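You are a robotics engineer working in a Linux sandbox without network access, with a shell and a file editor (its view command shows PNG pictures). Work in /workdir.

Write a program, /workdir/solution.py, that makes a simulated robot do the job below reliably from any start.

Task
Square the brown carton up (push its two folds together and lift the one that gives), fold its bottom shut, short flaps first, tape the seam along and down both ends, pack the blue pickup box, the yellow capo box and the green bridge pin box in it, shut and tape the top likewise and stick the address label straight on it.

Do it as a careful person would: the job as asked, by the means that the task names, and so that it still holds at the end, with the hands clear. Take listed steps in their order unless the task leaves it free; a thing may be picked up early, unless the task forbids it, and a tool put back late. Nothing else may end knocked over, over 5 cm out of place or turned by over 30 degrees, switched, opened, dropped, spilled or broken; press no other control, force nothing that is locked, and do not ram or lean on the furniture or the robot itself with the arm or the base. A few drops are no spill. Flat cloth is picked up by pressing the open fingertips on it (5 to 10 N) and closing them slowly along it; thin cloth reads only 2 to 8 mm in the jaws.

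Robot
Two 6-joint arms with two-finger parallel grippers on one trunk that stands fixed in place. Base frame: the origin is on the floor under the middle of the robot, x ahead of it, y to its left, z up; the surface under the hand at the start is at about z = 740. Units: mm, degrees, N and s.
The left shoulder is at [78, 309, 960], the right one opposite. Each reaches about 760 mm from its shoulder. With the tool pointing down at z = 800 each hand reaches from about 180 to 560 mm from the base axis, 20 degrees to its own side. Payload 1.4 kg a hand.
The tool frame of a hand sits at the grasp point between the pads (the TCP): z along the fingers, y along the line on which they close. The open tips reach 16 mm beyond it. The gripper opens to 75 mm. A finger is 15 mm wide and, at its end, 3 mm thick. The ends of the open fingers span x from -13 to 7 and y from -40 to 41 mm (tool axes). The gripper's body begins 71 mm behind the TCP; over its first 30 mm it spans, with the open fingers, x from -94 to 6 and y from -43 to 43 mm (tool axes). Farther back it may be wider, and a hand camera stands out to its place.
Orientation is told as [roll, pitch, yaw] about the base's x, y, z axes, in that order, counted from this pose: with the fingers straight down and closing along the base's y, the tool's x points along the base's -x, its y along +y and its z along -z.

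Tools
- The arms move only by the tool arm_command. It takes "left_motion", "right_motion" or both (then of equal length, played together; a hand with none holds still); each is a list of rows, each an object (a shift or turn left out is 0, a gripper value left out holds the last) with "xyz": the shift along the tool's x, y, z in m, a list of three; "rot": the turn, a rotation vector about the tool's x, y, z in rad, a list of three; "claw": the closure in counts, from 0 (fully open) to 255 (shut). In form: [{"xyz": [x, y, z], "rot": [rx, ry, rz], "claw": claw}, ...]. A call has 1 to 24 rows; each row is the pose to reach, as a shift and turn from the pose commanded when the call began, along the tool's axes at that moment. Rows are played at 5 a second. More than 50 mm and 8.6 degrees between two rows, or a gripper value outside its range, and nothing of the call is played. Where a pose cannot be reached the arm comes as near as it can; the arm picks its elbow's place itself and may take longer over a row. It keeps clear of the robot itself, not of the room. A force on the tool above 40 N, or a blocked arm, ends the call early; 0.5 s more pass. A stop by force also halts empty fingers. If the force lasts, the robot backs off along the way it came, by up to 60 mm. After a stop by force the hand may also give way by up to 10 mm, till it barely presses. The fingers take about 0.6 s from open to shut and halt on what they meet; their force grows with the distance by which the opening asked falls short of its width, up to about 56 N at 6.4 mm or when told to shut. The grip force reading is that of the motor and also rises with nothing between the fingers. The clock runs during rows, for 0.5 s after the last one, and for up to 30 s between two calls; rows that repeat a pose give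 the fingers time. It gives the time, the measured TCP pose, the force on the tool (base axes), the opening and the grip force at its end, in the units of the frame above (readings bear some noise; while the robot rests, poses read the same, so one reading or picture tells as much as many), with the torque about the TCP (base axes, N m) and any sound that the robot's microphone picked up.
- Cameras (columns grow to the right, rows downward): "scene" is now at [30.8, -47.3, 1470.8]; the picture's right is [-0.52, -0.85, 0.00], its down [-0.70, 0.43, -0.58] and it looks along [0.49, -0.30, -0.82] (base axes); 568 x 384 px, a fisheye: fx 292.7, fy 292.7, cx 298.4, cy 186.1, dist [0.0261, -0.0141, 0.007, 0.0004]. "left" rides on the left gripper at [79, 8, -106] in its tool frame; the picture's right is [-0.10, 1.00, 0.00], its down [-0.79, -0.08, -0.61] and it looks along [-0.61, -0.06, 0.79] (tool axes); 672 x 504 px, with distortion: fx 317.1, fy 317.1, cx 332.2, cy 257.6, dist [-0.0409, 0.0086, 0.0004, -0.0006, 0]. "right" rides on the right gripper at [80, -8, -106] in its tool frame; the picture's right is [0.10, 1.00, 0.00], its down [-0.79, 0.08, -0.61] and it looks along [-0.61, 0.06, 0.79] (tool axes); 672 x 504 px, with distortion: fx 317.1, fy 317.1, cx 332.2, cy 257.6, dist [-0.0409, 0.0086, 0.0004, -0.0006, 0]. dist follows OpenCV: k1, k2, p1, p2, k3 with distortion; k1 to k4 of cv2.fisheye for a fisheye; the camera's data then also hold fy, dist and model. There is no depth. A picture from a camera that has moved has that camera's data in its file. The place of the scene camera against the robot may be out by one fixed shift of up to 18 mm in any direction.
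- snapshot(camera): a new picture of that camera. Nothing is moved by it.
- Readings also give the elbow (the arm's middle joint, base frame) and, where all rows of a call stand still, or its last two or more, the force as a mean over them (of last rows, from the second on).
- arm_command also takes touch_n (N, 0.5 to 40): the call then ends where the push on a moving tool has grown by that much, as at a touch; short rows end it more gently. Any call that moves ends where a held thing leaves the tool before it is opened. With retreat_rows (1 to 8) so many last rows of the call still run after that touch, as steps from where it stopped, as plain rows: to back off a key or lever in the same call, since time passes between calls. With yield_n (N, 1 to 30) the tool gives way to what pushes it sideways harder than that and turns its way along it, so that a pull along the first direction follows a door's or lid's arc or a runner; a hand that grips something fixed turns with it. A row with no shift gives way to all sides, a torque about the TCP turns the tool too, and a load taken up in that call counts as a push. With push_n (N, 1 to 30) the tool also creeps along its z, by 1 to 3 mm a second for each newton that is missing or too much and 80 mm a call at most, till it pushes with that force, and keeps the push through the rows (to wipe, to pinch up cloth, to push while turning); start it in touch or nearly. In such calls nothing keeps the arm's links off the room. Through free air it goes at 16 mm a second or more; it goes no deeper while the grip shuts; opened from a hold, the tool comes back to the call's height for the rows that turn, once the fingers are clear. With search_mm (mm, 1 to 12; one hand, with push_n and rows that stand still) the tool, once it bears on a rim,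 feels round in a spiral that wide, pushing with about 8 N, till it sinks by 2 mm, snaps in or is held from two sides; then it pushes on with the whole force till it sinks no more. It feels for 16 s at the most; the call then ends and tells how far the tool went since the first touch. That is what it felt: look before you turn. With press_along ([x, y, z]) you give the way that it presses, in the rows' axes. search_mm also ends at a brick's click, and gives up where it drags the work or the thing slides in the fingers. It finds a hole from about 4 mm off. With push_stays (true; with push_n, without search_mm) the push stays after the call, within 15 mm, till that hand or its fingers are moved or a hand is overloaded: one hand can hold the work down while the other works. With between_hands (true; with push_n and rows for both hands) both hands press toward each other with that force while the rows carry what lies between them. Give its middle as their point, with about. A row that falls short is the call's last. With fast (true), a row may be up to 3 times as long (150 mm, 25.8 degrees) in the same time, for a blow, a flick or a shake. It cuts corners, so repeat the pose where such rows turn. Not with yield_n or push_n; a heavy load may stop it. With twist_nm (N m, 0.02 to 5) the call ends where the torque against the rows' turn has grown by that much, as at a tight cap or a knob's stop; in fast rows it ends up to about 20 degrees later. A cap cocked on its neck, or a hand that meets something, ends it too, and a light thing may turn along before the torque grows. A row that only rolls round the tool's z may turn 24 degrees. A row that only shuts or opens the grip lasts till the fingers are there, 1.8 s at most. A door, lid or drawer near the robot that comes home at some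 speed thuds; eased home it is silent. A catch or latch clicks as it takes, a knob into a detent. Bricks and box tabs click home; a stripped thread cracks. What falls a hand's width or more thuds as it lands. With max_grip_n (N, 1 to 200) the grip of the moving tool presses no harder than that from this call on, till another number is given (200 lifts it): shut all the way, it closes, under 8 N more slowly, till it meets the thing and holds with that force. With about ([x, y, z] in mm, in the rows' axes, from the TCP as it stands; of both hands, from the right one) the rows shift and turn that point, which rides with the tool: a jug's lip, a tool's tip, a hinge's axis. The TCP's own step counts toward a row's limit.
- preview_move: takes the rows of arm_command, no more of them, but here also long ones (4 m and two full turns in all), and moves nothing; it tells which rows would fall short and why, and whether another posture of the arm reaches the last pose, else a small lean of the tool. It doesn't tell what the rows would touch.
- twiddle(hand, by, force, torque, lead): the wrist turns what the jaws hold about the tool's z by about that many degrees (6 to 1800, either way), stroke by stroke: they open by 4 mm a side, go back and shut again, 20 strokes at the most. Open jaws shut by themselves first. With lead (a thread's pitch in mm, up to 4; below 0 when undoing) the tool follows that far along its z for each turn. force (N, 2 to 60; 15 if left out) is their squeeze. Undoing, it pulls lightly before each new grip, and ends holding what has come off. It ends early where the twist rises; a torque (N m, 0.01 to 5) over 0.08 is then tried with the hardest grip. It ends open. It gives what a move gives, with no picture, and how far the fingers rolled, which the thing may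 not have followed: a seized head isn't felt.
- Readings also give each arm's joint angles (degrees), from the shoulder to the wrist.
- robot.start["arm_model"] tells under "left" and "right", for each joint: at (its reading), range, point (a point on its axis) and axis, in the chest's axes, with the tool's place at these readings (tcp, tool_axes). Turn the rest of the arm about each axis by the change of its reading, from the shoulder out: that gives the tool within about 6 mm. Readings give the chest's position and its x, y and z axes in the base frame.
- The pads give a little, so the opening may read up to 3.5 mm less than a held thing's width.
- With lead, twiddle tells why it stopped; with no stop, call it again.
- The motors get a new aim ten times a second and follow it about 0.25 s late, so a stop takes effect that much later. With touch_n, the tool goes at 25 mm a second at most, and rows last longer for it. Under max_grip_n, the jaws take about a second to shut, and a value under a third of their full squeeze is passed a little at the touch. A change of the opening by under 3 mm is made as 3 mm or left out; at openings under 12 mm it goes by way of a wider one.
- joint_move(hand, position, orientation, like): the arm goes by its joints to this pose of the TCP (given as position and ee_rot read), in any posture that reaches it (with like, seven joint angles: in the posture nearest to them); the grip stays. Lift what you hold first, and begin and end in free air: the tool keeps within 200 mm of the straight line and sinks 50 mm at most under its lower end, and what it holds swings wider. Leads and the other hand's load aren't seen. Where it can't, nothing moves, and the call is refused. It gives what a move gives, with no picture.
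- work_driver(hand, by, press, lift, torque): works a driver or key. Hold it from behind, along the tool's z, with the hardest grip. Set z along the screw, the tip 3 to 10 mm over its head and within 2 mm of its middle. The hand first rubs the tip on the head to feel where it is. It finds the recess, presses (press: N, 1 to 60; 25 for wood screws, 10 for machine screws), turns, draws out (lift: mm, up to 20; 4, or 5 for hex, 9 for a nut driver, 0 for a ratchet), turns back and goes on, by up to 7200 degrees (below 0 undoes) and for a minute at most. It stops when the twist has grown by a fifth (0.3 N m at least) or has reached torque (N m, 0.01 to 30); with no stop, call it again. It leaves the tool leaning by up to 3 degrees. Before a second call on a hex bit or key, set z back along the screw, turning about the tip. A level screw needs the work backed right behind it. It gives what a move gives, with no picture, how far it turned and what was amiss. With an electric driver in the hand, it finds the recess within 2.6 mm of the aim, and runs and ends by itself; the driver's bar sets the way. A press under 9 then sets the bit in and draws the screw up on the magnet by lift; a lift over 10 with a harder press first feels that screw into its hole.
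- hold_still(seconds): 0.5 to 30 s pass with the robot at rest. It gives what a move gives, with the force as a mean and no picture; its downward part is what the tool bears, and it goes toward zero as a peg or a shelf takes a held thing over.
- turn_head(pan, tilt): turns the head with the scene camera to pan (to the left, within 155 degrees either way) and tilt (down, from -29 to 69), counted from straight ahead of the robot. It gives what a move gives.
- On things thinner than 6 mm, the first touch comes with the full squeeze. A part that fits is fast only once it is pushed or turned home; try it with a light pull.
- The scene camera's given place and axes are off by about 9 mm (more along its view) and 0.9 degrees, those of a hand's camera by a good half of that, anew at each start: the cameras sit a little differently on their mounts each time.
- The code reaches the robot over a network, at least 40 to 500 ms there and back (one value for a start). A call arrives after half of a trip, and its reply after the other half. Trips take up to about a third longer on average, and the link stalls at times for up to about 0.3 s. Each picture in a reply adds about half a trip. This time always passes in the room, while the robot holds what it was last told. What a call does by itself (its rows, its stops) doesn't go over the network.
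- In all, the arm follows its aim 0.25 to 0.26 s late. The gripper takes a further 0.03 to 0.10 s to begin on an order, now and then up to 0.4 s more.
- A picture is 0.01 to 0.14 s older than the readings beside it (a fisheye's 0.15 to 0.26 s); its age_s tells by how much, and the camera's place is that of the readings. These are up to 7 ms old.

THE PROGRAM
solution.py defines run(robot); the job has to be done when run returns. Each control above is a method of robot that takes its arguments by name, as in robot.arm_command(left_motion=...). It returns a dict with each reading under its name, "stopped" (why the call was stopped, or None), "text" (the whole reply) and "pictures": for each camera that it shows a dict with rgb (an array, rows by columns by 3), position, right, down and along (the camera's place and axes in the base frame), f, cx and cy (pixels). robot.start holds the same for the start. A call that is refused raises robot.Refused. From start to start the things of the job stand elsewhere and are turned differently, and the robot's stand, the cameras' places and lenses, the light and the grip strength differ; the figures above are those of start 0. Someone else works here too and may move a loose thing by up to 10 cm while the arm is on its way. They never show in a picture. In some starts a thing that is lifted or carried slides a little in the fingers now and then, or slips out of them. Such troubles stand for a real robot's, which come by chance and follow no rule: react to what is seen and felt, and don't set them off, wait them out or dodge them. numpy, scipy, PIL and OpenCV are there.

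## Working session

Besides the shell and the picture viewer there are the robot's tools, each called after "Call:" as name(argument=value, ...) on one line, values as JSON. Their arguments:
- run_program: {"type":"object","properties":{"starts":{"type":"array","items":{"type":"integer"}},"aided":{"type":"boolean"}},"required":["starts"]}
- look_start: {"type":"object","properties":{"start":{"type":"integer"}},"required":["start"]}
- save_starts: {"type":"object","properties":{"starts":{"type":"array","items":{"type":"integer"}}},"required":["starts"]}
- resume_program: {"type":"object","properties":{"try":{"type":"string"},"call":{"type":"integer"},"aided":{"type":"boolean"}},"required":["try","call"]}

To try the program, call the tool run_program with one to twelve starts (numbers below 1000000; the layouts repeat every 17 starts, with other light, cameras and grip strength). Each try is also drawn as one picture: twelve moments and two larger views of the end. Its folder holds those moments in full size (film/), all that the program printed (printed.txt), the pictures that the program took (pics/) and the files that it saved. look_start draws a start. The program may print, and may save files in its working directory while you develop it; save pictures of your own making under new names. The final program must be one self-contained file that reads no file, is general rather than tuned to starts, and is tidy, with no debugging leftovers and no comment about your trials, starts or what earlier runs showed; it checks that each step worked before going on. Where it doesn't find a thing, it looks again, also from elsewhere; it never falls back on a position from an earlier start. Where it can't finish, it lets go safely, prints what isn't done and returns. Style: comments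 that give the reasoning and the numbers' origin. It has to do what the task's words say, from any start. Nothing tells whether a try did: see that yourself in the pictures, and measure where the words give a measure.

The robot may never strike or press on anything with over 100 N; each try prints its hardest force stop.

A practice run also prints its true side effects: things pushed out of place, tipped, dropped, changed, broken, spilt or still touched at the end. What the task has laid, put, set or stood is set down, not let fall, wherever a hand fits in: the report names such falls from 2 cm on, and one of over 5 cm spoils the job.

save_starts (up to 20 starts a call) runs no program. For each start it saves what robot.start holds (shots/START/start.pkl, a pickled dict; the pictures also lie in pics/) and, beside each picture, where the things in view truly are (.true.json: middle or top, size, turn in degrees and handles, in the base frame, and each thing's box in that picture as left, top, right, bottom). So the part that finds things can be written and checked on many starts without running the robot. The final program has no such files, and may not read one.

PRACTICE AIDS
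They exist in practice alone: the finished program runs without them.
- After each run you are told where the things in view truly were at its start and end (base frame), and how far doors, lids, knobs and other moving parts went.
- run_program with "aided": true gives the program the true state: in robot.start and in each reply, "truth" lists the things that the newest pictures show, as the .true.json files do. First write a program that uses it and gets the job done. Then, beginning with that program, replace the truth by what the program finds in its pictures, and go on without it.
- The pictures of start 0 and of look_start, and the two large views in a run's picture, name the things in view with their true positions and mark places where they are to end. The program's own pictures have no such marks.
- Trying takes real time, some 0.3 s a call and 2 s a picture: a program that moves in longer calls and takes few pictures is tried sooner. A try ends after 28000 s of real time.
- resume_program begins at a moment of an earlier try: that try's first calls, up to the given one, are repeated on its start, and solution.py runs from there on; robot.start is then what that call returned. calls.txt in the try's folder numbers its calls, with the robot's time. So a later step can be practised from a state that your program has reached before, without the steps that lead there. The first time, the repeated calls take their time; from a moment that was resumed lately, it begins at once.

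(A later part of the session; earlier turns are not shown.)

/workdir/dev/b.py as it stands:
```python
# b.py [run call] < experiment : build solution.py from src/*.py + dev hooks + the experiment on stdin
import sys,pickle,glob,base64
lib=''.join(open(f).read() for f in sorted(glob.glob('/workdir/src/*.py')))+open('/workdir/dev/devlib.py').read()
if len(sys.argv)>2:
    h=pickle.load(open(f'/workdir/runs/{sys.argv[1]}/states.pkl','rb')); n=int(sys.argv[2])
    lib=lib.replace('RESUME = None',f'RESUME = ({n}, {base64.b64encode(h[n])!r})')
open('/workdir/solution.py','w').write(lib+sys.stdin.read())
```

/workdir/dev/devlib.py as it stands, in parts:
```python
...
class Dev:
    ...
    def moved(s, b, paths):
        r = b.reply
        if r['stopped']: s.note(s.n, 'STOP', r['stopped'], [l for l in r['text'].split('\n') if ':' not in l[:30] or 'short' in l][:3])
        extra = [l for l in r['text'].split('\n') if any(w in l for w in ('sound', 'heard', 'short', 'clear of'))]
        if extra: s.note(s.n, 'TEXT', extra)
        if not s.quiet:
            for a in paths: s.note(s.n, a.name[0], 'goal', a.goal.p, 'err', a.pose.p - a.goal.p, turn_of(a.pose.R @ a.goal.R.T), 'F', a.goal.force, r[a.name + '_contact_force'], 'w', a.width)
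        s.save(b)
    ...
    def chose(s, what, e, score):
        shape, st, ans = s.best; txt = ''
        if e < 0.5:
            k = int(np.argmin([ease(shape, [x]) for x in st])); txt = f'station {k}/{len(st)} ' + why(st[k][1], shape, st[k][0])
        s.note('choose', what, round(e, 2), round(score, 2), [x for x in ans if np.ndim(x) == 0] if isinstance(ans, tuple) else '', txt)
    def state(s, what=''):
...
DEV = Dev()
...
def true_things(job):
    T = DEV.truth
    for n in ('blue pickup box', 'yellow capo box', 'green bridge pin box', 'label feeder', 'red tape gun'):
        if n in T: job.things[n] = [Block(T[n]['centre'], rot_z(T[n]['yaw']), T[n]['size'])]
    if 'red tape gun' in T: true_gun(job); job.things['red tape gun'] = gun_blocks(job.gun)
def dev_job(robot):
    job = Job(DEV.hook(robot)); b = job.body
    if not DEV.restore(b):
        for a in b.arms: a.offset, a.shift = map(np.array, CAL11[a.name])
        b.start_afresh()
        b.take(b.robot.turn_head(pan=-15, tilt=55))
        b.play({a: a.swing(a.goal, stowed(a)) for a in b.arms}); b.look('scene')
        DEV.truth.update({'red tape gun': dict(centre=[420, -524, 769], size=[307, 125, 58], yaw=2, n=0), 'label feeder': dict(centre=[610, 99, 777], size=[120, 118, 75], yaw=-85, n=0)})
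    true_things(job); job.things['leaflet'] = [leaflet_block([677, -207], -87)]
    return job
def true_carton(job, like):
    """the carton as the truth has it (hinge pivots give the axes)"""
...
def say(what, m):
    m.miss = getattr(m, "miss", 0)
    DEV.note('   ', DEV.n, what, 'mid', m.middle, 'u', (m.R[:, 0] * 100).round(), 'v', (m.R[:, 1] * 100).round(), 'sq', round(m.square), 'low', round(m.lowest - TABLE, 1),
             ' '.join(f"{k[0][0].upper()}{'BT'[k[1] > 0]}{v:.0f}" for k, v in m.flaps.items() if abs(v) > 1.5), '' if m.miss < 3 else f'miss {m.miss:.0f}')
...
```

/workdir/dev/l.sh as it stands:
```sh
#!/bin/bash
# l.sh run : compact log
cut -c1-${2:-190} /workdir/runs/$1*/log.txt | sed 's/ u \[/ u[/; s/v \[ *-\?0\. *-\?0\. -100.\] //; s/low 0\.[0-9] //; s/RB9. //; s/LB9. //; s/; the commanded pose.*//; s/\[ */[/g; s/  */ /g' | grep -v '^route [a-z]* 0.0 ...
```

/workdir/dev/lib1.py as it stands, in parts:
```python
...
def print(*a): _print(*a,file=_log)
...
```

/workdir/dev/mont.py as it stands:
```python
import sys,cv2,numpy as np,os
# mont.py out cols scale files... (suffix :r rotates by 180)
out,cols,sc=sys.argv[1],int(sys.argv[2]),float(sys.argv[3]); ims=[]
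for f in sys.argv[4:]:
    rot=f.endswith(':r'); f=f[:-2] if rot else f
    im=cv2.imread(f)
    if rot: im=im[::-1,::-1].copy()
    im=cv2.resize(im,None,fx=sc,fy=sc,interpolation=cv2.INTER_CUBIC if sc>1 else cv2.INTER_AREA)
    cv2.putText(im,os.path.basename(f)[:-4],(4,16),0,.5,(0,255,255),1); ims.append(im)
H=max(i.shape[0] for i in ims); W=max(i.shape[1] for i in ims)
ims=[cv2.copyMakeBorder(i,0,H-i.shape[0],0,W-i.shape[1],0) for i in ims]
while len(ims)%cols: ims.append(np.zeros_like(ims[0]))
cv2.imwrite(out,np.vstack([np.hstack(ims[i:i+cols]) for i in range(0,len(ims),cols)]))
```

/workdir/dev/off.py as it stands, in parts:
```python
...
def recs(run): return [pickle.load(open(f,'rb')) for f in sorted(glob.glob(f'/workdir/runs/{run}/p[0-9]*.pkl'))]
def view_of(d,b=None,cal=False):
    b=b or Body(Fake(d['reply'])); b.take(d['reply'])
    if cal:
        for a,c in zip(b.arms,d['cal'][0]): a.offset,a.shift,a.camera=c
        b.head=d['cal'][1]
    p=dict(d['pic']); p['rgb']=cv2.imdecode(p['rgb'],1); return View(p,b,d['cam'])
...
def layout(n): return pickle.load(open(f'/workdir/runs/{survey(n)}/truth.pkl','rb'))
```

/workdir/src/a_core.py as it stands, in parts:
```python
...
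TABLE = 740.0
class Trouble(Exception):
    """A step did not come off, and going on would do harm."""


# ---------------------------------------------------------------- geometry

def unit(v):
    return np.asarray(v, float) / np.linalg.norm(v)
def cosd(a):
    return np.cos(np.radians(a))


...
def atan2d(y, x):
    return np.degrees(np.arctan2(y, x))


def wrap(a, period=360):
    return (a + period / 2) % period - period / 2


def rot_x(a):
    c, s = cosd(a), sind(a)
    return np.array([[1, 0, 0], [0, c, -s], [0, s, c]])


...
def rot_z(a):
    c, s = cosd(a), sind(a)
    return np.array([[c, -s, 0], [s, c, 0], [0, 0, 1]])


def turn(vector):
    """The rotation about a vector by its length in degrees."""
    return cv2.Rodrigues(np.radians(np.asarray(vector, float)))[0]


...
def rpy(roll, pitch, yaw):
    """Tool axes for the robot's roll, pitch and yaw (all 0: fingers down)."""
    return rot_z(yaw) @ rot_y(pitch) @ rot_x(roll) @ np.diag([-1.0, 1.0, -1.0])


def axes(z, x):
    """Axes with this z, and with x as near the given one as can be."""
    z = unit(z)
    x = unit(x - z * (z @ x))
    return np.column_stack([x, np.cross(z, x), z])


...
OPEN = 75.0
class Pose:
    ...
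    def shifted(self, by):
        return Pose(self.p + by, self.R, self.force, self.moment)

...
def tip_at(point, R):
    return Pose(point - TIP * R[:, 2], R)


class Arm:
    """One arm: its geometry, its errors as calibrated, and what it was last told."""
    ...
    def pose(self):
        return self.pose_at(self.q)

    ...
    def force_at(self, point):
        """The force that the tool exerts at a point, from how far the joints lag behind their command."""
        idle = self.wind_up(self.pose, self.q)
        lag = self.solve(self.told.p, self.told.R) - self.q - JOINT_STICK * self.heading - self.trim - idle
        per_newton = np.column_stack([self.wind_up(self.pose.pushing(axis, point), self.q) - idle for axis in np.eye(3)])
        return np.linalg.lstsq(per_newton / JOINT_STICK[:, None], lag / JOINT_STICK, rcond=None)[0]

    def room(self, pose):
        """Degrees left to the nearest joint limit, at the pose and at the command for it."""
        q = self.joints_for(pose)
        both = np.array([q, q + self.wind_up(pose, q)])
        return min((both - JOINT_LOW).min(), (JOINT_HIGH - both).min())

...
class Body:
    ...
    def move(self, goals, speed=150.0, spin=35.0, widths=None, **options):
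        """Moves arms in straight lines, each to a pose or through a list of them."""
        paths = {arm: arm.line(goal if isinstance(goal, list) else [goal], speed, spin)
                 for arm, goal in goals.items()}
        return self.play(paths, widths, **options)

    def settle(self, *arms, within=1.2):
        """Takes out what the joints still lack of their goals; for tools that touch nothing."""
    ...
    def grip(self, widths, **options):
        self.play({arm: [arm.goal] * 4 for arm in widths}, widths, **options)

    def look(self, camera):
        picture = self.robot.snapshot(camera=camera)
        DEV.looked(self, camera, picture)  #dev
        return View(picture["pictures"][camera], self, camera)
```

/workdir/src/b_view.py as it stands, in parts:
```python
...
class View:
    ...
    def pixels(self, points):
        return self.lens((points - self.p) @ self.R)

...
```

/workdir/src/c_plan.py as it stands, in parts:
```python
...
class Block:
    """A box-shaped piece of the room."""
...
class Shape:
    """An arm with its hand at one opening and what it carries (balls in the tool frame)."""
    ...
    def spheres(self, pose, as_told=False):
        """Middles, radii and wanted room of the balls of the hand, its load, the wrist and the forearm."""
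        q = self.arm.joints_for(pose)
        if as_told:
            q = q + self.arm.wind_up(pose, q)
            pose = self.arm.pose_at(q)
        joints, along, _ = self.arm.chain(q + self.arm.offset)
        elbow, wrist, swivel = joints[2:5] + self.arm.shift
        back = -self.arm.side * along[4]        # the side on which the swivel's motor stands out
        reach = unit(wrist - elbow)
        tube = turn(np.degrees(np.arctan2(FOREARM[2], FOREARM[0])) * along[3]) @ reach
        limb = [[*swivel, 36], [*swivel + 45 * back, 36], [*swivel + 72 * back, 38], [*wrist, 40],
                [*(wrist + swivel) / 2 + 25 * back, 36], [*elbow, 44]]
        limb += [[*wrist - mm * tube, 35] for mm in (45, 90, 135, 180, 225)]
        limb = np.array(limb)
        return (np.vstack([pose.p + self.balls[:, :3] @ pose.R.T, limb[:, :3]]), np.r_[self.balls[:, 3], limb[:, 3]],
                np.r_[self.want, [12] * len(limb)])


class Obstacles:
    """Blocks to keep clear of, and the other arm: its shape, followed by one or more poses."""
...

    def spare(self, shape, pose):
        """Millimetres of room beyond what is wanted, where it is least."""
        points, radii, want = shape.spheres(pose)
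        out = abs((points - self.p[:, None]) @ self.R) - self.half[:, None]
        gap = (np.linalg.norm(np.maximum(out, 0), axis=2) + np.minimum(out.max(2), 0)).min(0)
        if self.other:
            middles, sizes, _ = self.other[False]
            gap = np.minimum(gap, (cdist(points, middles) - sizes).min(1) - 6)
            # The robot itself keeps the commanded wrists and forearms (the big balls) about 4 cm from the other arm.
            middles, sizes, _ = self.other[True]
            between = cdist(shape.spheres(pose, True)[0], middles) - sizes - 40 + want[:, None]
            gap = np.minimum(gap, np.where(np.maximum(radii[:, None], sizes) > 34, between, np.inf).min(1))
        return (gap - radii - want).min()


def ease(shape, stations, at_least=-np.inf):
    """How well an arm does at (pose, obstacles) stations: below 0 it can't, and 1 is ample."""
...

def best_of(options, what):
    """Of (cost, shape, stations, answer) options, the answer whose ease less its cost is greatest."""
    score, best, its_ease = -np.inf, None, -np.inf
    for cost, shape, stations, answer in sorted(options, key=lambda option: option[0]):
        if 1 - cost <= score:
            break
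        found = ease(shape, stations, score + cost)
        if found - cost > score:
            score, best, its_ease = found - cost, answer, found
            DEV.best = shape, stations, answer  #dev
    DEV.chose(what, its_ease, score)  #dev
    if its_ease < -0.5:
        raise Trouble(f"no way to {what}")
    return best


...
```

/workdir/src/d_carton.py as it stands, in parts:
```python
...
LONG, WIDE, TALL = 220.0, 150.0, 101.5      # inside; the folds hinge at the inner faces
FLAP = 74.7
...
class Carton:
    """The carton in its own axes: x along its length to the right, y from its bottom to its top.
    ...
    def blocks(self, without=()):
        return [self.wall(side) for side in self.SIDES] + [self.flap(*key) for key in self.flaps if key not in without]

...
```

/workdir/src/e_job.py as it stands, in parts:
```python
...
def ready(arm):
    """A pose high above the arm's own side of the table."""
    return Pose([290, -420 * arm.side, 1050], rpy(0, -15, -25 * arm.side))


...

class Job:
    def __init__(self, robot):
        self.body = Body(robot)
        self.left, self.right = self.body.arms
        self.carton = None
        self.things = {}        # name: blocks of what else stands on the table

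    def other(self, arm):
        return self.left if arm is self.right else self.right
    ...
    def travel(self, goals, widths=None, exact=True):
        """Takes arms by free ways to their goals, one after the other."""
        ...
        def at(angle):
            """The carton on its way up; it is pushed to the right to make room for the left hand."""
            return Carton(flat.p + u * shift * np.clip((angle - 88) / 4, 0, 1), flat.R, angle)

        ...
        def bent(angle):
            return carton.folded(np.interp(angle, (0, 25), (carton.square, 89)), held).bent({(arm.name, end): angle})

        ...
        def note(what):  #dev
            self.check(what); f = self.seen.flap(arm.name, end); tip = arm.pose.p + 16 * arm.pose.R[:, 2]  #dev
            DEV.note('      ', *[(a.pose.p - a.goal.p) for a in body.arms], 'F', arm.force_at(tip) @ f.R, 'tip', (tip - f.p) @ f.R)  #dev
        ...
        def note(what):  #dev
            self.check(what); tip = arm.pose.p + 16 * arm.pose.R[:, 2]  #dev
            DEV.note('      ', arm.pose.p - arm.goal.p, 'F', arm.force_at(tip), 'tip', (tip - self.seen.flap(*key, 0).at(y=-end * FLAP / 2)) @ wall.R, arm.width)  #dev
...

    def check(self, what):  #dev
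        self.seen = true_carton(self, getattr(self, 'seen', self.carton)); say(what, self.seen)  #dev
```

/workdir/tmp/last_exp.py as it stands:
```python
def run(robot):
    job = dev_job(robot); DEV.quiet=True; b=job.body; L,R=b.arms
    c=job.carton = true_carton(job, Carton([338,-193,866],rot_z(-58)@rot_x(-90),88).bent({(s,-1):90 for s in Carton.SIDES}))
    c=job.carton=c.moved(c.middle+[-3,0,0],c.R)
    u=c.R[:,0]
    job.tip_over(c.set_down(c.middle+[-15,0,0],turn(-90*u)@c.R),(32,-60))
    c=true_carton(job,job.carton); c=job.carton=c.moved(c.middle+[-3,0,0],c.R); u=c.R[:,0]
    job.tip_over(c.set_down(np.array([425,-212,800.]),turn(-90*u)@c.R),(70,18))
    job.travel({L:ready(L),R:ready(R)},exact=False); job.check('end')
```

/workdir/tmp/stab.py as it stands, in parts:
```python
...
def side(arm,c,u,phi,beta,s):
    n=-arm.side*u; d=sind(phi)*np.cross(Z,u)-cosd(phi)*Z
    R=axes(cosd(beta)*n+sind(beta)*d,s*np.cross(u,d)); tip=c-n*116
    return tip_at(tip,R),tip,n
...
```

```bash
cd /workdir && dev/l.sh 079; python3 dev/mont.py tmp/b.png 2 0.9 runs/078_start11/v29*r.jpg runs/078_start11/v291s.jpg
```

```text
choose turn the carton 0.93 0.85 [50, 15, 0] 
choose turn the carton 1.0 0.57 [40, -50, 0] 
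 300 tip mid [443.7 -214.3 866.2] u[60. -80. -0.] sq 87 FB90 BB90 
 300 plan mid [440.4 -213.3 866. ] u[59. -81. 0.] sq 87 low -0.0 FB90 BB90 
 [-116.1 27.9 -61.6] [110.6 34.9 -65. ] [0.7 -1.6 4.2] [-2.4 0.7 -3.4]
 302 tip mid [441.1 -210.8 887.9] u[61. -79. -0.] v [-44. -33. -84.] sq 87 low -0.1 FB90 BB90 
 302 plan mid [435.4 -213.3 888.2] u[59. -81. 0.] v [-41. -30. -86.] sq 87 FB90 BB90 
 [-116.1 27.3 -65. ] [110.8 33.9 -69.3] [2.4 -0.2 2.3] [-0.8 1.6 -1.6]
 304 tip mid [388.8 -242.7 839.6] u[63. -78. -5.] v [-72. -60. 35.] sq 87 low 2.8 FB90 BB90 
 304 plan mid [430.4 -213.3 870.6] u[59. -81. 0.] v [-70. -51. -50.] sq 87 FB90 BB90 
 [-115.6 29. -69. ] [110.5 38.7 -72.1] [-0.2 -3.1 5.5] [-0.3 1.7 -0.4]
 306 tip mid [422.4 -215.5 818.6] u[60. -80. -0.] v [-80. -60. 0.] sq 87 low -0.2 FB90 BB90 
 306 plan mid [425.4 -213.3 818.9] u[59. -81. 0.] v [-81. -59. 0.] sq 87 FB90 BB90 
 [-116.4 27.8 -64.9] [111. 31.1 -63.4] [-1.5 0.5 5. ] [-3.8 2.3 2.3]
 308 tip mid [422.6 -215.6 818.4] u[60. -80. 0.] v [-80. -60. -0.] sq 87 low -0.1 FB90 BB90 
 308 plan mid [425.4 -213.3 818.9] u[59. -81. 0.] v [-81. -59. 0.] sq 87 FB90 BB90 
 [-117.6 27.5 -60.1] [114.3 30. -57.5] [-2. 1.2 2.8] [-0.7 0.4 -0.6]
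 310 tipped mid [422.8 -215.6 818.4] u[60. -80. 0.] v [-80. -60. 0.] sq 87 low -0.0 FB90 BB90 
choose turn the carton 1.0 0.92 [40, 15, 0] 
choose turn the carton 0.99 0.46 [50, -50, 30] 
 320 tip mid [421.7 -213.2 818.5] u[59. -81. 0.] v [-81. -59. 0.] sq 87 low -0.2 FB90 RT6 BB90 LT5 
 320 plan mid [419.8 -215.6 818.4] u[60. -80. 0.] v [-80. -60. 0.] sq 87 low -0.0 FB90 BB90 
 [-109.4 74.6 14.7] [115.3 72.4 20. ] [1.8 -2.7 3.4] [-3.5 3.2 -1.6]
 322 tip mid [423.8 -212.1 833.6] u[60. -80. -0.] v [-68. -50. 54.] sq 87 FB90 RT6 BB90 LT6 
 322 plan mid [421.6 -214.4 833.3] u[60. -80. 0.] v [-69. -52. 50.] sq 87 FB90 BB90 
 [-108.8 77.6 16. ] [115. 76.2 17.3] [2.3 -4.2 1. ] [-3.3 2.5 -0.9]
 324 tip mid [426. -208.9 818.4] u[64. -77. 0.] v [-31. -25. 92.] sq 87 low -0.7 FB90 RT7 BB90 LT6 
 324 plan mid [423.3 -213.2 823.8] u[60. -80. 0.] v [-40. -30. 87.] sq 87 FB90 BB90 
 [-108.5 81.5 18.2] [113.4 88. 27.2] [4.4 -4.7 1.8] [-1.7 3.5 4.5]
 326 tip mid [439.8 -201.2 792.5] u[60. -80. -0.] v [0. -0. 100.] sq 87 low -0.1 FB90 RT8 BB90 LT10 
 326 plan mid [425. -212. 792.5] u[60. -80. 0.] v [-0. 0. 100.] sq 87 low -0.0 FB90 BB90 
 [-105.8 79.1 40.4] [114.9 74. 36.2] [1.9 -9.5 8.9] [-1.4 2.5 3.6]
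 328 tip mid [439. -200.3 792.5] u[60. -80. -0.] v [0. 0. 100.] sq 87 low -0.1 FB90 RT2 BB90 
 328 plan mid [425. -212. 792.5] u[60. -80. 0.] v [-0. 0. 100.] sq 87 FB90 BB90 
 [-112. 69.5 40.3] [119.9 62.9 34.8] [-1.9 -3.2 2.4] [1.1 0.1 -4.3]
 330 tipped mid [438.7 -200. 792.5] u[59. -80. -0.] v [0. -0. 100.] sq 87 low -0.2 FB90 BB90 
 333 end mid [438.7 -199.9 792.5] u[59. -80. -0.] v [0. -0. 100.] sq 87 low -0.3 FB90 BB90 
```

View /workdir/tmp/b.png

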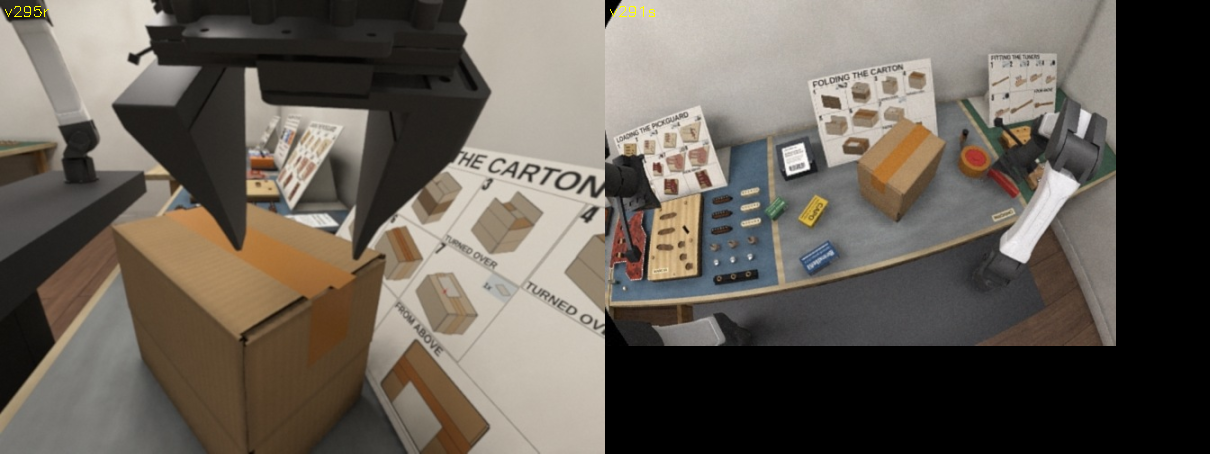

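```bash
cd /workdir
cat dev/off.py | head -60; sed -n 1,40p src/b_view.py
```

```text
# offline helper: from off import *  (library + loaders of saved pictures)
import glob,sys
exec(''.join(open(f).read() for f in sorted(glob.glob('/workdir/src/*.py')))+open('/workdir/dev/devlib.py').read())
class Fake:
    def __init__(s,reply): s.start=reply
def recs(run): return [pickle.load(open(f,'rb')) for f in sorted(glob.glob(f'/workdir/runs/{run}/p[0-9]*.pkl'))]
def view_of(d,b=None,cal=False):
    b=b or Body(Fake(d['reply'])); b.take(d['reply'])
    if cal:
        for a,c in zip(b.arms,d['cal'][0]): a.offset,a.shift,a.camera=c
        b.head=d['cal'][1]
    p=dict(d['pic']); p['rgb']=cv2.imdecode(p['rgb'],1); return View(p,b,d['cam'])
class Dry:
    """a robot that goes exactly where it is told"""
    class Refused(Exception): pass
    def __init__(s,reply):
        s.start=s.r=dict(reply,stopped=None,text='',pictures={}); s.rows=0
        s.pose={h:Pose(reply[h+'_position'],rpy(*reply[h+'_ee_rot'])) for h in('left','right')}
    def arm_command(s,**k):
        s.r=dict(s.r)
        for h in s.pose:
            if h+'_motion' in k:
                m=k[h+'_motion'][-1]; P=s.pose[h]; P=s.pose[h]=Pose(P.p+P.R@m['xyz']*1000,P.R@turn(np.degrees(m['rot']))); n=len(k[h+'_motion'])
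                s.r[h+'_position']=P.p; s.r[h+'_ee_rot']=Rotation.from_matrix(P.R@np.diag([-1.,1,-1])).as_euler('xyz',degrees=True)
                if 'claw' in m: s.r[h+'_grip_width']=75*(1-m['claw']/255)
        s.rows+=n; return s.r
def dry_job(run='030_start11'):
    DEV.truth=pickle.load(open(f'/workdir/runs/{run}/truth.pkl','rb')); DEV.quiet=True; DEV.save=lambda b:None
    job=Job(Dry(recs(run)[0]['reply'])); true_things(job); c=DEV.truth['brown carton']
    job.carton=Carton([*c['centre'][:2],743.5],rot_z(c['yaw']),2); job.check=lambda w:None; job.body.settle=lambda *a,**k:None
    job.things['leaflet']=[Block(job.carton.at(0,290,130),job.carton.R@rot_x(-20),[380,10,280])]
    return job
def survey(n): return f'030_start{n}' if n in (0,1,2,3,4,5,10,11) else f'064_start{n}'
def layout(n): return pickle.load(open(f'/workdir/runs/{survey(n)}/truth.pkl','rb'))


# ----------------------------------------------------------------- cameras

def finger_points(width, side):
    """Corners of one finger in the tool frame: a wedge from its thin end to its root."""
    return np.array([[x, side * (width / 2 + y), z]
                     for z, xs, ys in ((TIP, (-8, 7), (0, 3)), (-62, (-80, 7), (0, 33)))
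                     for x in xs for y in ys])


PALM = np.array(list(itertools.product((-94, 10), (-48, 48), (-95, -62))), float)


class View:
    """A picture with the true place of its camera."""

    def __init__(self, picture, body, camera):
        self.rgb, self.name, self.body = picture["rgb"], camera, body
        self.K = np.array([[picture["f"], 0, picture["cx"]], [0, picture["fy"], picture["cy"]], [0, 0, 1]])
        self.dist, self.fisheye = np.array(picture["dist"], float), picture["model"] == "fisheye"
        u, _, v = np.linalg.svd(np.column_stack([picture["right"], picture["down"], picture["along"]]))
        self.given = Pose(picture["position"], u @ v)
        self.arm = {"left": body.left, "right": body.right}.get(camera)
        if self.arm:
            self.q, self.width = self.arm.q, self.arm.width
            if self.arm.camera is None:
                tool = self.arm.chain(self.q)[2]
                self.arm.camera = (tool.R.T @ (self.given.p - tool.p), tool.R.T @ self.given.R)
        self.place()

    def place(self, play=np.zeros(6)):
        """Works out the camera's pose from the calibration; play is this picture's own error."""
        if self.arm:
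            carrier, (p, R) = self.arm.pose_at(self.q + play), self.arm.camera
        else:
            carrier, (p, R) = Pose(self.given.p + 3 * play[:3], self.given.R @ turn(play[3:] / 4)), self.body.head
        self.p, self.R = carrier.p + carrier.R @ p, carrier.R @ R

    def rays(self, pixels):
```

```bash
cd /workdir && cat > tmp/boxes.py <<'EOF'
from off import *
L,R=Arm('left'),Arm('right')
def best(arm,c,yaw,h):
    out=None
    for roll in (0,8,-8,16,-16,24,-24):
        for pitch in (0,10,-10,20,-20,30,-30,40,-40,50,-50,60,-60):
            for flip in (0,180):
                Rm=rot_z(yaw+flip)@rpy(roll,pitch,0)
                if min(arm.room(tip_at(np.array([*c[:2],740+h-14+up]),Rm)) for up in (0,60))>6: return f'{pitch:3d}/{roll:3d}'
    return '   -   '
for n in range(17):
    T=layout(n); s=f'{n:2d}'
    for k in ('blue pickup box','yellow capo box','green bridge pin box'):
        t=T.get(k)
        if not t: s+=' | none'; continue
        c=t['centre']; s+=f" | {c[0]:4.0f} {c[1]:4.0f} {wrap(t['yaw'],180):4.0f} L{best(L,c,t['yaw'],t['size'][2])} R{best(R,c,t['yaw'],t['size'][2])}"
    t=T.get('address label'); s+=f" | label {t['centre'][:2]} {t['yaw']}" if t else ''
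    print(s)
print(T['blue pickup box'],T['address label'],T.get('label feeder'))
EOF
dev/py tmp/boxes.py
```

```text
 0 |  301   97   33 L  0/  0 R  0/  0 |  437  114  -72 L  0/  0 R 20/  0 |  465    1   15 L-10/  0 R-10/  0 | label [571.0, 99.0] -75.0
 1 |  223   50   88 L  0/  0 R  0/  0 |  308   50  -89 L  0/  0 R  0/  0 |  411   80   -6 L  0/  0 R-10/  0 | label [528.0, 50.0] -90.0
 2 |  367  196   86 L  0/  0 R-30/  0 |  480   97  -87 L  0/  0 R-30/  0 |  575   79  -49 L-20/  0 R-40/ 24 | label [700.0, 174.0] -105.0
 3 |  238  213   85 L  0/  0 R-20/  0 |  369  104  -88 L  0/  0 R-10/  0 |  474  131  -41 L  0/  0 R  0/ 24 | label [580.0, 146.0] -96.0
 4 |  379  268  -40 L  0/  0 R 40/ 24 |  353  153    9 L  0/  0 R-20/  0 |  542  133   54 L  0/  0 R-40/  0 | label [647.0, 233.0] -104.0
 5 |  277  197  -77 L  0/  0 R-20/  0 |  381  208   53 L  0/  0 R-30/  0 |  529  238  -59 L  0/  0 R   -    | label [626.0, 160.0] -79.0
 6 |  381  182  -24 L  0/  0 R  0/ 16 |  551  184  -86 L  0/  0 R-50/-16 |  416   75   12 L  0/  0 R-10/  0 | label [628.0, 100.0] -90.0
 7 |  392  131   89 L  0/  0 R-20/  0 |  533  129   -4 L-10/  0 R-50/  0 |  631   43   80 L-50/ 16 R-60/ -8 | label [728.0, 50.0] -90.0
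 8 |  277   -5  -31 L  0/  0 R  0/  0 |  439   60   36 L  0/  0 R-20/  0 |  404  -56   -5 L-10/  0 R  0/  0 | label [569.0, 25.0] -92.0
 9 |  211  -10  -43 L  0/  0 R  0/  0 |  297  115  -56 L  0/  0 R  0/  0 |  393   60   86 L  0/  0 R-10/  0 | label [541.0, 80.0] -86.0
10 |  406   75  -62 L  0/  0 R  0/  0 |  536   53  -56 L-20/  0 R  0/ 16 |  639   43   71 L-20/ 24 R-60/  0 | label [728.0, 29.0] -95.0
11 |  261   81  -69 L  0/  0 R  0/  0 |  411   72  -44 L  0/  0 R  0/  0 |  453  190  -52 L  0/  0 R-50/-16 | label [584.0, 97.0] -85.0
12 |  359  181  -84 L  0/  0 R-30/  0 |  439  126   88 L  0/  0 R-30/  0 |  531  121  -65 L-10/  0 R 30/ 16 | label [653.0, 152.0] -55.0
13 |  358  119   36 L  0/  0 R-10/  0 |  583   -3  -87 L-50/  0 R 60/  0 |  501   22   41 L  0/  0 R-20/  0 | label [693.0, 100.0] -56.0
14 |  295    3  -89 L  0/  0 R  0/  0 |  406   24  -82 L  0/  0 R  0/  0 |  549    9    3 L-30/  0 R-30/  0 | label [658.0, 91.0] -104.0
15 |  350   36   69 L  0/  0 R  0/  0 |  468   64  -58 L  0/  0 R  0/  8 |  558   87   74 L  0/  8 R-40/  0 | label [715.0, 47.0] -61.0
16 |  288  241  -79 L  0/  0 R-30/  0 |  369  109  -47 L  0/  0 R  0/  0 |  414  230  -61 L  0/  0 R-60/ -8 | label [660.0, 143.0] -98.0
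{'name': 'blue pickup box', 'centre': [288.0, 241.0, 758.0], 'size': [100.0, 52.0, 36.0], 'yaw': 101.0, 'tilt': 0, 'foot_top_z': [740.0, 776.0], 'n': 43} {'name': 'address label', 'centre': [660.0, 143.0, 815.0], 'size': [76.0, 114.0, 0.0], 'yaw': -98.0, 'tilt': 0, 'foot_top_z': [814.0, 816.0], 'n': 43} None
```

```bash
cd /workdir && python3 - <<'EOF'
p='src/e_job.py'; s=open(p).read()
new='''    # ---------------------------------------------------------------- packing

    def carry(self, arm, name, take, put, up):
        """Takes a box with the tool at one pose and sets it down at the other, coming from up."""
        body, box = self.body, self.things.pop(name)[0]
        self.things[name] = [box]
        self.travel({arm: take.shifted(50 * Z)}, {arm: OPEN})
        body.move({arm: take}, speed=60)
        body.grip({arm: 0}, max_grip_n=30)
        DEV.note('width', arm.width, body.reply[arm.name + '_grip_force'])  #dev
        del self.things[name]
        arm.load = box_balls(box, take)
        body.move({arm: take.shifted(50 * Z)}, speed=80)
        DEV.note('lifted', arm.pose.p - arm.goal.p, arm.force_at(arm.pose.p))  #dev
        self.travel({arm: put.shifted(up)})
        body.move({arm: put.shifted(up * 14 / up[2])}, speed=70)
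        body.settle(arm)
        body.move({arm: put.shifted(-4 * Z)}, speed=25)
        DEV.note('down', arm.pose.p - arm.goal.p, arm.force_at(arm.pose.p))  #dev
        body.grip({arm: 2 * box.half[1] + 7}, max_grip_n=200)
        arm.load = None
        body.move({arm: put.shifted(up)}, speed=80)
        turned = put.R @ take.R.T
        self.things[name] = [Block(put.p + turned @ (box.p - take.p), rot_z(atan2d(*(turned @ box.R)[1::-1, 0])), 2 * box.half)]

    def relay(self, name):
        """Moves a box to where the right hand can take it from straight above."""
        box, spots = self.things[name][0], []
        around = self.around(without=[name])
        for x, y, yaw in itertools.product(range(250, 430, 30), range(-90, 151, 30), (0, 45, 90, 135)):
            spot = Block([x, y, box.p[2]], rot_z(yaw), 2 * box.half)
            if x > self.front + 70 and around.gap(spot.p + np.linspace(-1, 1, 5)[:, None] * spot.R[:, 0] * spot.half[0], True) > 60:
                spots.append((np.hypot(x - 330, y) / 300, spot))
        spots = [(cost, spot) for cost, spot in sorted(spots, key=lambda s: s[0]) if max(
            ease(self.shape(self.right, OPEN), [(taking(spot, 0, 0, flip).shifted(up * Z), around) for up in (0, 50)])
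            for flip in (0, 180)) > 0.9][:24]
        options = []
        for arm in self.body.arms:
            shape = self.shape(arm, OPEN)
            for how in itertools.product(range(-60, 61, 10), (0, 12, -12, 24, -24), (0, 180)):
                take = taking(box, *how)
                stations = [(take.shifted(up * Z), around) for up in (0, 50)]
                if ease(shape, stations, 0) > 0:
                    for (cost, spot), turned in itertools.product(spots, (0, 180)):
                        put = taking(spot, how[0], 0, how[2] + turned)
                        options.append((cost + abs(how[0]) / 100 + abs(how[1]) / 25, shape,
                                        [(put.shifted(up * Z), around) for up in (0, 50)] + stations, (arm, take, put)))
        arm, take, put = best_of(options, "fetch the " + name)
        DEV.note('dry', arm.name, put.p)  #dev
        self.carry(arm, name, take, put, 50 * Z)
        if arm is self.left:
            self.travel({arm: ready(arm)}, exact=False)

    def pack(self, name, lane, floor):
        """Sets a box down in the carton: lengthwise, midway between its ends, lane mm behind the seam.

        The hand is nearly as long as the carton, so it goes in upright; to get near a wall, it leans
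        away from that, with the box.
        """
        arm, carton = self.right, self.carton
        far = np.cross(carton.way, Z)
        inside = Obstacles(carton.blocks())
        for _ in range(3):
            box, around, options = self.things[name][0], self.around(without=[name]), []
            for pitch, flip, lean, along, sense in itertools.product((0, 7, -7), (0, 180), (8, 12, 16), (0, 5, -5), (1, -1)):
                take, tilt = taking(box, pitch, 0, flip), turn(np.sign(lane) * lean * carton.way * np.sign(np.cross(carton.way, -Z) @ far))
                R = tilt @ np.column_stack([sense * carton.way, sense * np.cross(Z, carton.way), Z]) @ turn(-pitch * np.cos(np.radians(flip)) * Y)
                middle = carton.middle * [1, 1, 0] + lane * far + along * carton.way
                put = taking(Block(middle, R, 2 * box.half), pitch, 0, flip)
                put = put.shifted((TABLE + floor + abs(R[2]) @ box.half) * Z)
                up = put.R[:, 2] / put.R[2, 2] * (TALL + FLAP + 30 - floor)
                shape = self.shape(arm, 2 * box.half[1] + 7)
                options.append((abs(pitch) / 20 + lean / 100 + abs(along) / 50, shape,
                                [(take.shifted(h * Z), around) for h in (0, 50)] + [(put.shifted(t * up), inside) for t in (0, 1, 0.3, 0.6)],
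                                (take, put, up)))
            try:
                return self.carry(arm, name, *best_of(options, "pack the " + name, 0))
            except Unreachable:
                self.relay(name)
        raise Trouble(f"the {name} stays out of reach")

'''
s=s.replace("    def check(self, what)",new+"    def check(self, what)")
s=s.replace("class Job:",'''def taking(box, pitch, roll, flip):
    """The pose at which a hand holds a box across its width, by its upper 15 mm."""
    return tip_at(box.at(z=box.half[2] - 15), box.R @ rot_z(flip) @ rpy(roll, pitch, 0))


def box_balls(box, tool):
    """Balls round a box, in the frame of the tool that holds it."""
    inner = np.array(list(itertools.product((-1, 0, 1), (-1, 1), (-1, 1)))) * (box.half - 8)
    return np.column_stack([(box.p + inner @ box.R.T - tool.p) @ tool.R, np.full(len(inner), 10)])


class Job:''')
s=s.replace("body, box = self.body, self.things.pop(name)[0]\n        self.things[name] = [box]\n","body, box = self.body, self.things[name][0]\n")
open(p,'w').write(s)
p='src/c_plan.py'; s=open(p).read()
s=s.replace('''    def spare(self, shape, pose):
        """Millimetres of room beyond what is wanted, where it is least."""
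        points, radii, want = shape.spheres(pose)
        out = abs((points - self.p[:, None]) @ self.R) - self.half[:, None]
        gap = (np.linalg.norm(np.maximum(out, 0), axis=2) + np.minimum(out.max(2), 0)).min(0)
''','''    def gaps(self, points):
        """How far each point is from each block (the table comes first); below 0 within."""
        out = abs((points - self.p[:, None]) @ self.R) - self.half[:, None]
        return np.linalg.norm(np.maximum(out, 0), axis=2) + np.minimum(out.max(2), 0)

    def spare(self, shape, pose):
        """Millimetres of room beyond what is wanted, where it is least."""
        points, radii, want = shape.spheres(pose)
        gap = self.gaps(points).min(0)
''')
s=s.replace("def best_of(options, what):","def best_of(options, what, least=-0.5):").replace("""    if its_ease < -0.5:
        raise Trouble(f"no way to {what}")""","""    if its_ease < least:
        raise Unreachable(f"no way to {what}")""")
open(p,'w').write(s)
p='src/a_core.py'; s=open(p).read()
s=s.replace('''do harm."""
''','''do harm."""


class Unreachable(Trouble):
    """No posture of the arm can do a step from where the things are."""
''',1); open(p,'w').write(s)
p='src/e_job.py'; s=open(p).read()
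s=s.replace("around.gap(spot.p + np.linspace(-1, 1, 5)[:, None] * spot.R[:, 0] * spot.half[0], True) > 60","around.gaps(spot.p + np.linspace(-1, 1, 5)[:, None] * spot.R[:, 0] * spot.half[0])[1:].min() > 60")
open(p,'w').write(s)
p='dev/devlib.py'; s=open(p).read()
s=s.replace("    true_things(job); job.things['leaflet']","    job.front = 190; true_things(job); job.things['leaflet']")
s=s.replace("        shape, st, ans = s.best; txt = ''","        if e == -np.inf: return s.note('choose', what, 'NONE')\n        shape, st, ans = s.best; txt = ''")
open(p,'w').write(s)
EOF
cat > tmp/e80.py <<'EOF'
def run(robot):
    job = dev_job(robot); DEV.quiet=True; b=job.body; L,R=b.arms
    up=rot_z(-53)@rot_x(90)
    c=job.carton = true_carton(job, Carton([498,-152,792],up,88).bent({(s,-1):90 for s in Carton.SIDES}))
    c=job.carton=c.moved(c.middle+[-3,0,0],c.R); say('start',c)
    for name,lane,floor in (('blue pickup box',-32,7),('yellow capo box',29,7),('green bridge pin box',26,35)):
        job.pack(name,lane,floor); job.check('packed'); t=DEV.truth[name]
        DEV.note('dry',name,t['n'],(np.array(t['centre'])-job.seen.middle)@job.seen.R,t['yaw'],t['tilt'])
        b.look('right')
    job.travel({R:ready(R)},exact=False); job.check('end')
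EOF
dev/dry.py 079_start11 332 < tmp/e80.py | tail -35
```

```text
choose pack the blue pickup box -1.81 -2.24 [<__main__.Pose object at 0x7f18b0b15b00>, <__main__.Pose object at 0x7f18b0b15be0>] station 2/6  room 38 q [ 9. 40. 95. 50. 93. 64.] gap -14.5 block 8 [ 495.2 -152.   880.6] ball 2
choose fetch the blue pickup box 1.0 0.93 [<__main__.Arm object at 0x7f18cd377390>, <__main__.Pose object at 0x7f18b079db70>, <__main__.Pose object at 0x7f18b079da90>] 
dry right [310.   0. 777.]
route right 0.0 24 [13 13] 
route right 0.0 16 [13 13] 
choose pack the blue pickup box -1.81 -2.24 [<__main__.Pose object at 0x7f18b2de2190>, <__main__.Pose object at 0x7f18b2de2270>] station 2/6  room 38 q [ 9. 40. 95. 50. 93. 64.] gap -14.5 block 8 [ 495.2 -152.   880.6] ball 2
choose fetch the blue pickup box 1.0 0.93 [<__main__.Arm object at 0x7f18cd377390>, <__main__.Pose object at 0x7f18b0b342f0>, <__main__.Pose object at 0x7f18b0b34210>] 
dry right [310.   0. 777.]
route right 0.0 1 [4. 4.] 
route right 0.0 1 [13 13] 
choose pack the blue pickup box -1.81 -2.24 [<__main__.Pose object at 0x7f18b2dd6190>, <__main__.Pose object at 0x7f18b2dd6270>] station 2/6  room 38 q [ 9. 40. 95. 50. 93. 64.] gap -14.5 block 8 [ 495.2 -152.   880.6] ball 2
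choose fetch the blue pickup box 1.0 0.93 [<__main__.Arm object at 0x7f18cd377390>, <__main__.Pose object at 0x7f18b09dc2f0>, <__main__.Pose object at 0x7f18b09dc210>] 
dry right [310.   0. 777.]
route right 0.0 1 [4. 4.] 
route right 0.0 1 [13 13] 
TROUBLE the blue pickup box stays out of reach
```

```bash
cd /workdir && cat > tmp/wrist.py <<'EOF'
from off import *
ims=[]
for run,n,armn in (('076_start11',275,'right'),('076_start11',267,'left'),('078_start11',291,'right')):
    d=[d for d in recs(run) if d['n']==n][0]; v=view_of(d,cal=True); b=v.body; arm=getattr(b,armn)
    pts,r,_=Shape(arm,0).spheres(arm.pose); px=v.pixels(pts); px=px[0] if isinstance(px,tuple) else px
    c=px[-11]; S=5; h=45
    M=np.array([[S,0,S*(h-c[0])],[0,S,S*(h-c[1])]]); im=cv2.warpAffine(v.rgb[...,::-1].copy(),M,(2*h*S,2*h*S),flags=cv2.INTER_CUBIC); im=(255*(im/255.)**0.6).astype(np.uint8)
    for k in range(-11,-5):
        e=pts[k]+r[k]*v.R[:,0]; q=v.pixels(np.array([e])); q=q[0] if isinstance(q,tuple) else q
        cv2.circle(im,tuple((M@[*px[k],1]).astype(int)),int(S*np.linalg.norm(q[0]-px[k])),(0,255,0),1)
    ims.append(im)
cv2.imwrite('/workdir/tmp/a.png',np.hstack(ims))
EOF
dev/py tmp/wrist.py
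```

```text
(no output)
```

View /workdir/tmp/a.png

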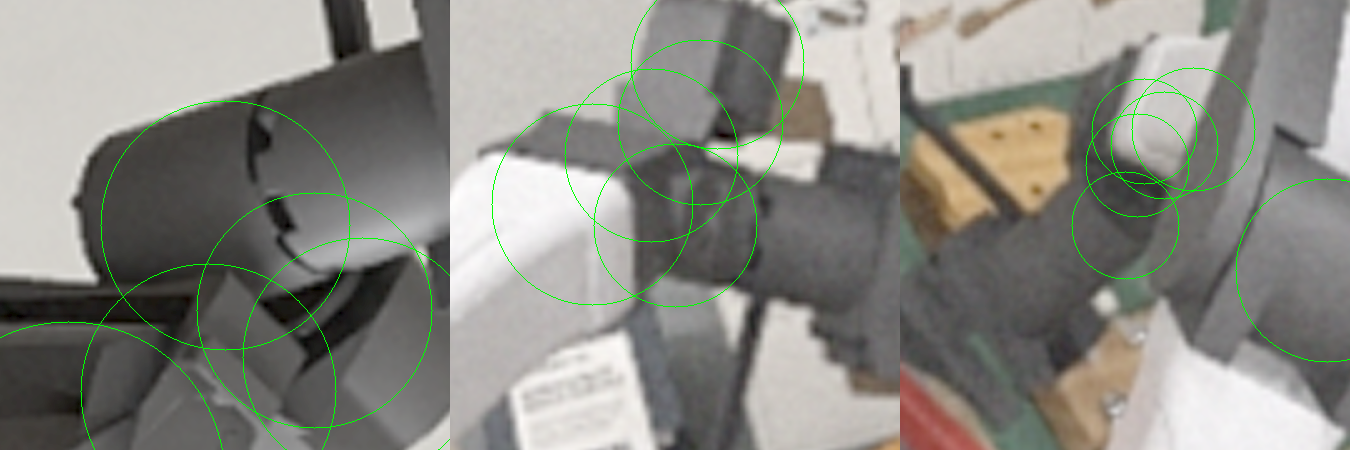

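```bash
cd /workdir && python3 - <<'EOF'
p='src/c_plan.py'; s=open(p).read()
s=s.replace("np.r_[self.want, [12] * len(limb)])","np.r_[self.want, [5] * len(limb)])")
open(p,'w').write(s)
p='src/e_job.py'; s=open(p).read()
old=s[s.index("    def pack(self"):s.index("    def check(self")]
new='''    def pack(self, name, lane, floor):
        """Sets a box down in the carton: lengthwise, midway between its ends, lane mm behind the seam.

        The hand is nearly as long as the carton and more than half as wide. To get near the far wall, it leans
        away from that, and the box with it, which then comes down on one edge.
        """
        arm, carton = self.right, self.carton
        far, inside = np.cross(carton.way, Z), Obstacles(carton.blocks())
        for _ in range(3):
            box, around, options = self.things[name][0], self.around(without=[name]), []
            for pitch, flip, lean, along, sense in itertools.product((0, 6, -6), (0, 180), (0, 5, 15, 20), (0, 5, -5), (1, -1)):
                edge = carton.middle + (lane - box.half[1]) * far + along * carton.way + (TABLE + floor - carton.middle[2]) * Z
                tilt = turn(-lean * carton.way)
                tilted = Block(edge + tilt @ (box.half[1] * far + box.half[2] * Z),
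                               tilt @ axes(Z, sense * carton.way), 2 * box.half)
                take, put = taking(box, pitch, 0, flip), taking(tilted, pitch, 0, flip)
                up = (Z - np.clip((lane - 5) / 200, -1, 1) * far) * (TALL + FLAP + 25 - floor)
                options.append((abs(pitch) / 20 + lean / 100 + abs(along) / 50, self.shape(arm, 2 * box.half[1] + 7),
                                [(take.shifted(h * Z), around) for h in (0, 50)] + [(put.shifted(t * up), inside) for t in (0, 1, 0.3, 0.6)],
                                (take, put, up)))
            try:
                return self.carry(arm, name, *best_of(options, "pack the " + name, -0.2))
            except Unreachable:
                self.relay(name)
        raise Trouble(f"the {name} stays out of reach")

'''
s=s.replace(old,new); open(p,'w').write(s)
p='dev/devlib.py'; s=open(p).read()
s=s.replace("[x for x in ans if np.ndim(x) == 0]","[x for x in ans if np.isscalar(x)]")
open(p,'w').write(s)
EOF
sed -i "s/-32,7),('yellow capo box',29,7),('green bridge pin box',26,35)/42,7),('yellow capo box',-17,7),('green bridge pin box',-17,35)/" tmp/e80.py; dev/dry.py 079_start11 332 < tmp/e80.py | tail -35
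```

```text
choose pack the blue pickup box -0.28 -0.58 [] station 2/6  room 55 q [  7.  33. 111.  16.  79.  63.] gap -5.3 block 10 [ 501.8 -289.1  876.9] ball [-82.  33. -82.  14.]
choose fetch the blue pickup box 1.0 0.93 [] 
dry right [310.   0. 777.]
route right 0.0 24 [13 13] 
route right 0.0 16 [13 13] 
choose pack the blue pickup box -0.28 -0.58 [] station 2/6  room 55 q [  7.  33. 111.  16.  79.  63.] gap -5.3 block 10 [ 501.8 -289.1  876.9] ball [-82.  33. -82.  14.]
choose fetch the blue pickup box 1.0 0.93 [] 
dry right [310.   0. 777.]
route right 0.0 1 [4. 4.] 
route right 0.0 1 [13 13] 
choose pack the blue pickup box -0.28 -0.58 [] station 2/6  room 55 q [  7.  33. 111.  16.  79.  63.] gap -5.3 block 10 [ 501.8 -289.1  876.9] ball [-82.  33. -82.  14.]
choose fetch the blue pickup box 1.0 0.93 [] 
dry right [310.   0. 777.]
route right 0.0 1 [4. 4.] 
route right 0.0 1 [13 13] 
TROUBLE the blue pickup box stays out of reach
```

```bash
cd /workdir && python3 - <<'EOF'
p='src/e_job.py'; s=open(p).read()
s=s.replace('''def taking(box, pitch, roll, flip):
    """The pose at which a hand holds a box across its width, by its upper 15 mm."""
    return tip_at(box.at(z=box.half[2] - 15), box.R @ rot_z(flip) @ rpy(roll, pitch, 0))''','''def taking(box, pitch, roll, flip, along=0):
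    """The pose at which a hand holds a box across its width, by its upper 15 mm, so far toward the camera's side."""
    return tip_at(box.at(-along * cosd(flip), z=box.half[2] - 15), box.R @ rot_z(flip) @ rpy(roll, pitch, 0))''')
s=s.replace("itertools.product((0, 6, -6), (0, 180), (0, 5, 15, 20), (0, 5, -5), (1, -1)):","itertools.product((14, 8, 0), (0, 180), (0, 5, 15, 20), (0, 4, -4), (1, -1)):")
s=s.replace("(lane - box.half[1]) * far + along * carton.way + ","(lane - box.half[1]) * far + ")
s=s.replace("take, put = taking(box, pitch, 0, flip), taking(tilted, pitch, 0, flip)","take, put = (taking(it, pitch, 0, flip, 1.8 * pitch - 4 + along) for it in (box, tilted))")
s=s.replace("options.append((abs(pitch) / 20 + lean / 100 + abs(along) / 50,","options.append((lean / 100 + abs(along) / 50,")
s=s.replace("[(taking(spot, 0, 0, flip).shifted(up * Z), around)","[(taking(spot, 14, 0, flip, 20).shifted(up * Z), around)")
s=s.replace('''"pack the " + name, -0.2)''','''"pack the " + name, 0)''')
open(p,'w').write(s)
EOF
dev/dry.py 079_start11 332 < tmp/e80.py | tail -35
```

```text
choose pack the blue pickup box -0.13 -0.33 [] station 2/6  room 55 q [  7.  33. 112.  16.  79.  63.] gap -4.4 block 14 [ 370.  -111.1  877.3] ball [  84.    0. -116.   20.]
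choose fetch the blue pickup box 1.0 0.93 [] 
dry right [310.   0. 777.]
route right 0.0 24 [13 13] 
route right 0.0 16 [13 13] 
choose pack the blue pickup box -0.13 -0.33 [] station 2/6  room 55 q [  7.  33. 112.  16.  79.  63.] gap -4.4 block 14 [ 370.  -111.1  877.3] ball [  84.    0. -116.   20.]
choose fetch the blue pickup box 1.0 0.93 [] 
dry right [310.   0. 777.]
route right 0.0 1 [4. 4.] 
route right 0.0 1 [13 13] 
choose pack the blue pickup box -0.13 -0.33 [] station 2/6  room 55 q [  7.  33. 112.  16.  79.  63.] gap -4.4 block 14 [ 370.  -111.1  877.3] ball [  84.    0. -116.   20.]
choose fetch the blue pickup box 1.0 0.93 [] 
dry right [310.   0. 777.]
route right 0.0 1 [4. 4.] 
route right 0.0 1 [13 13] 
TROUBLE the blue pickup box stays out of reach
```

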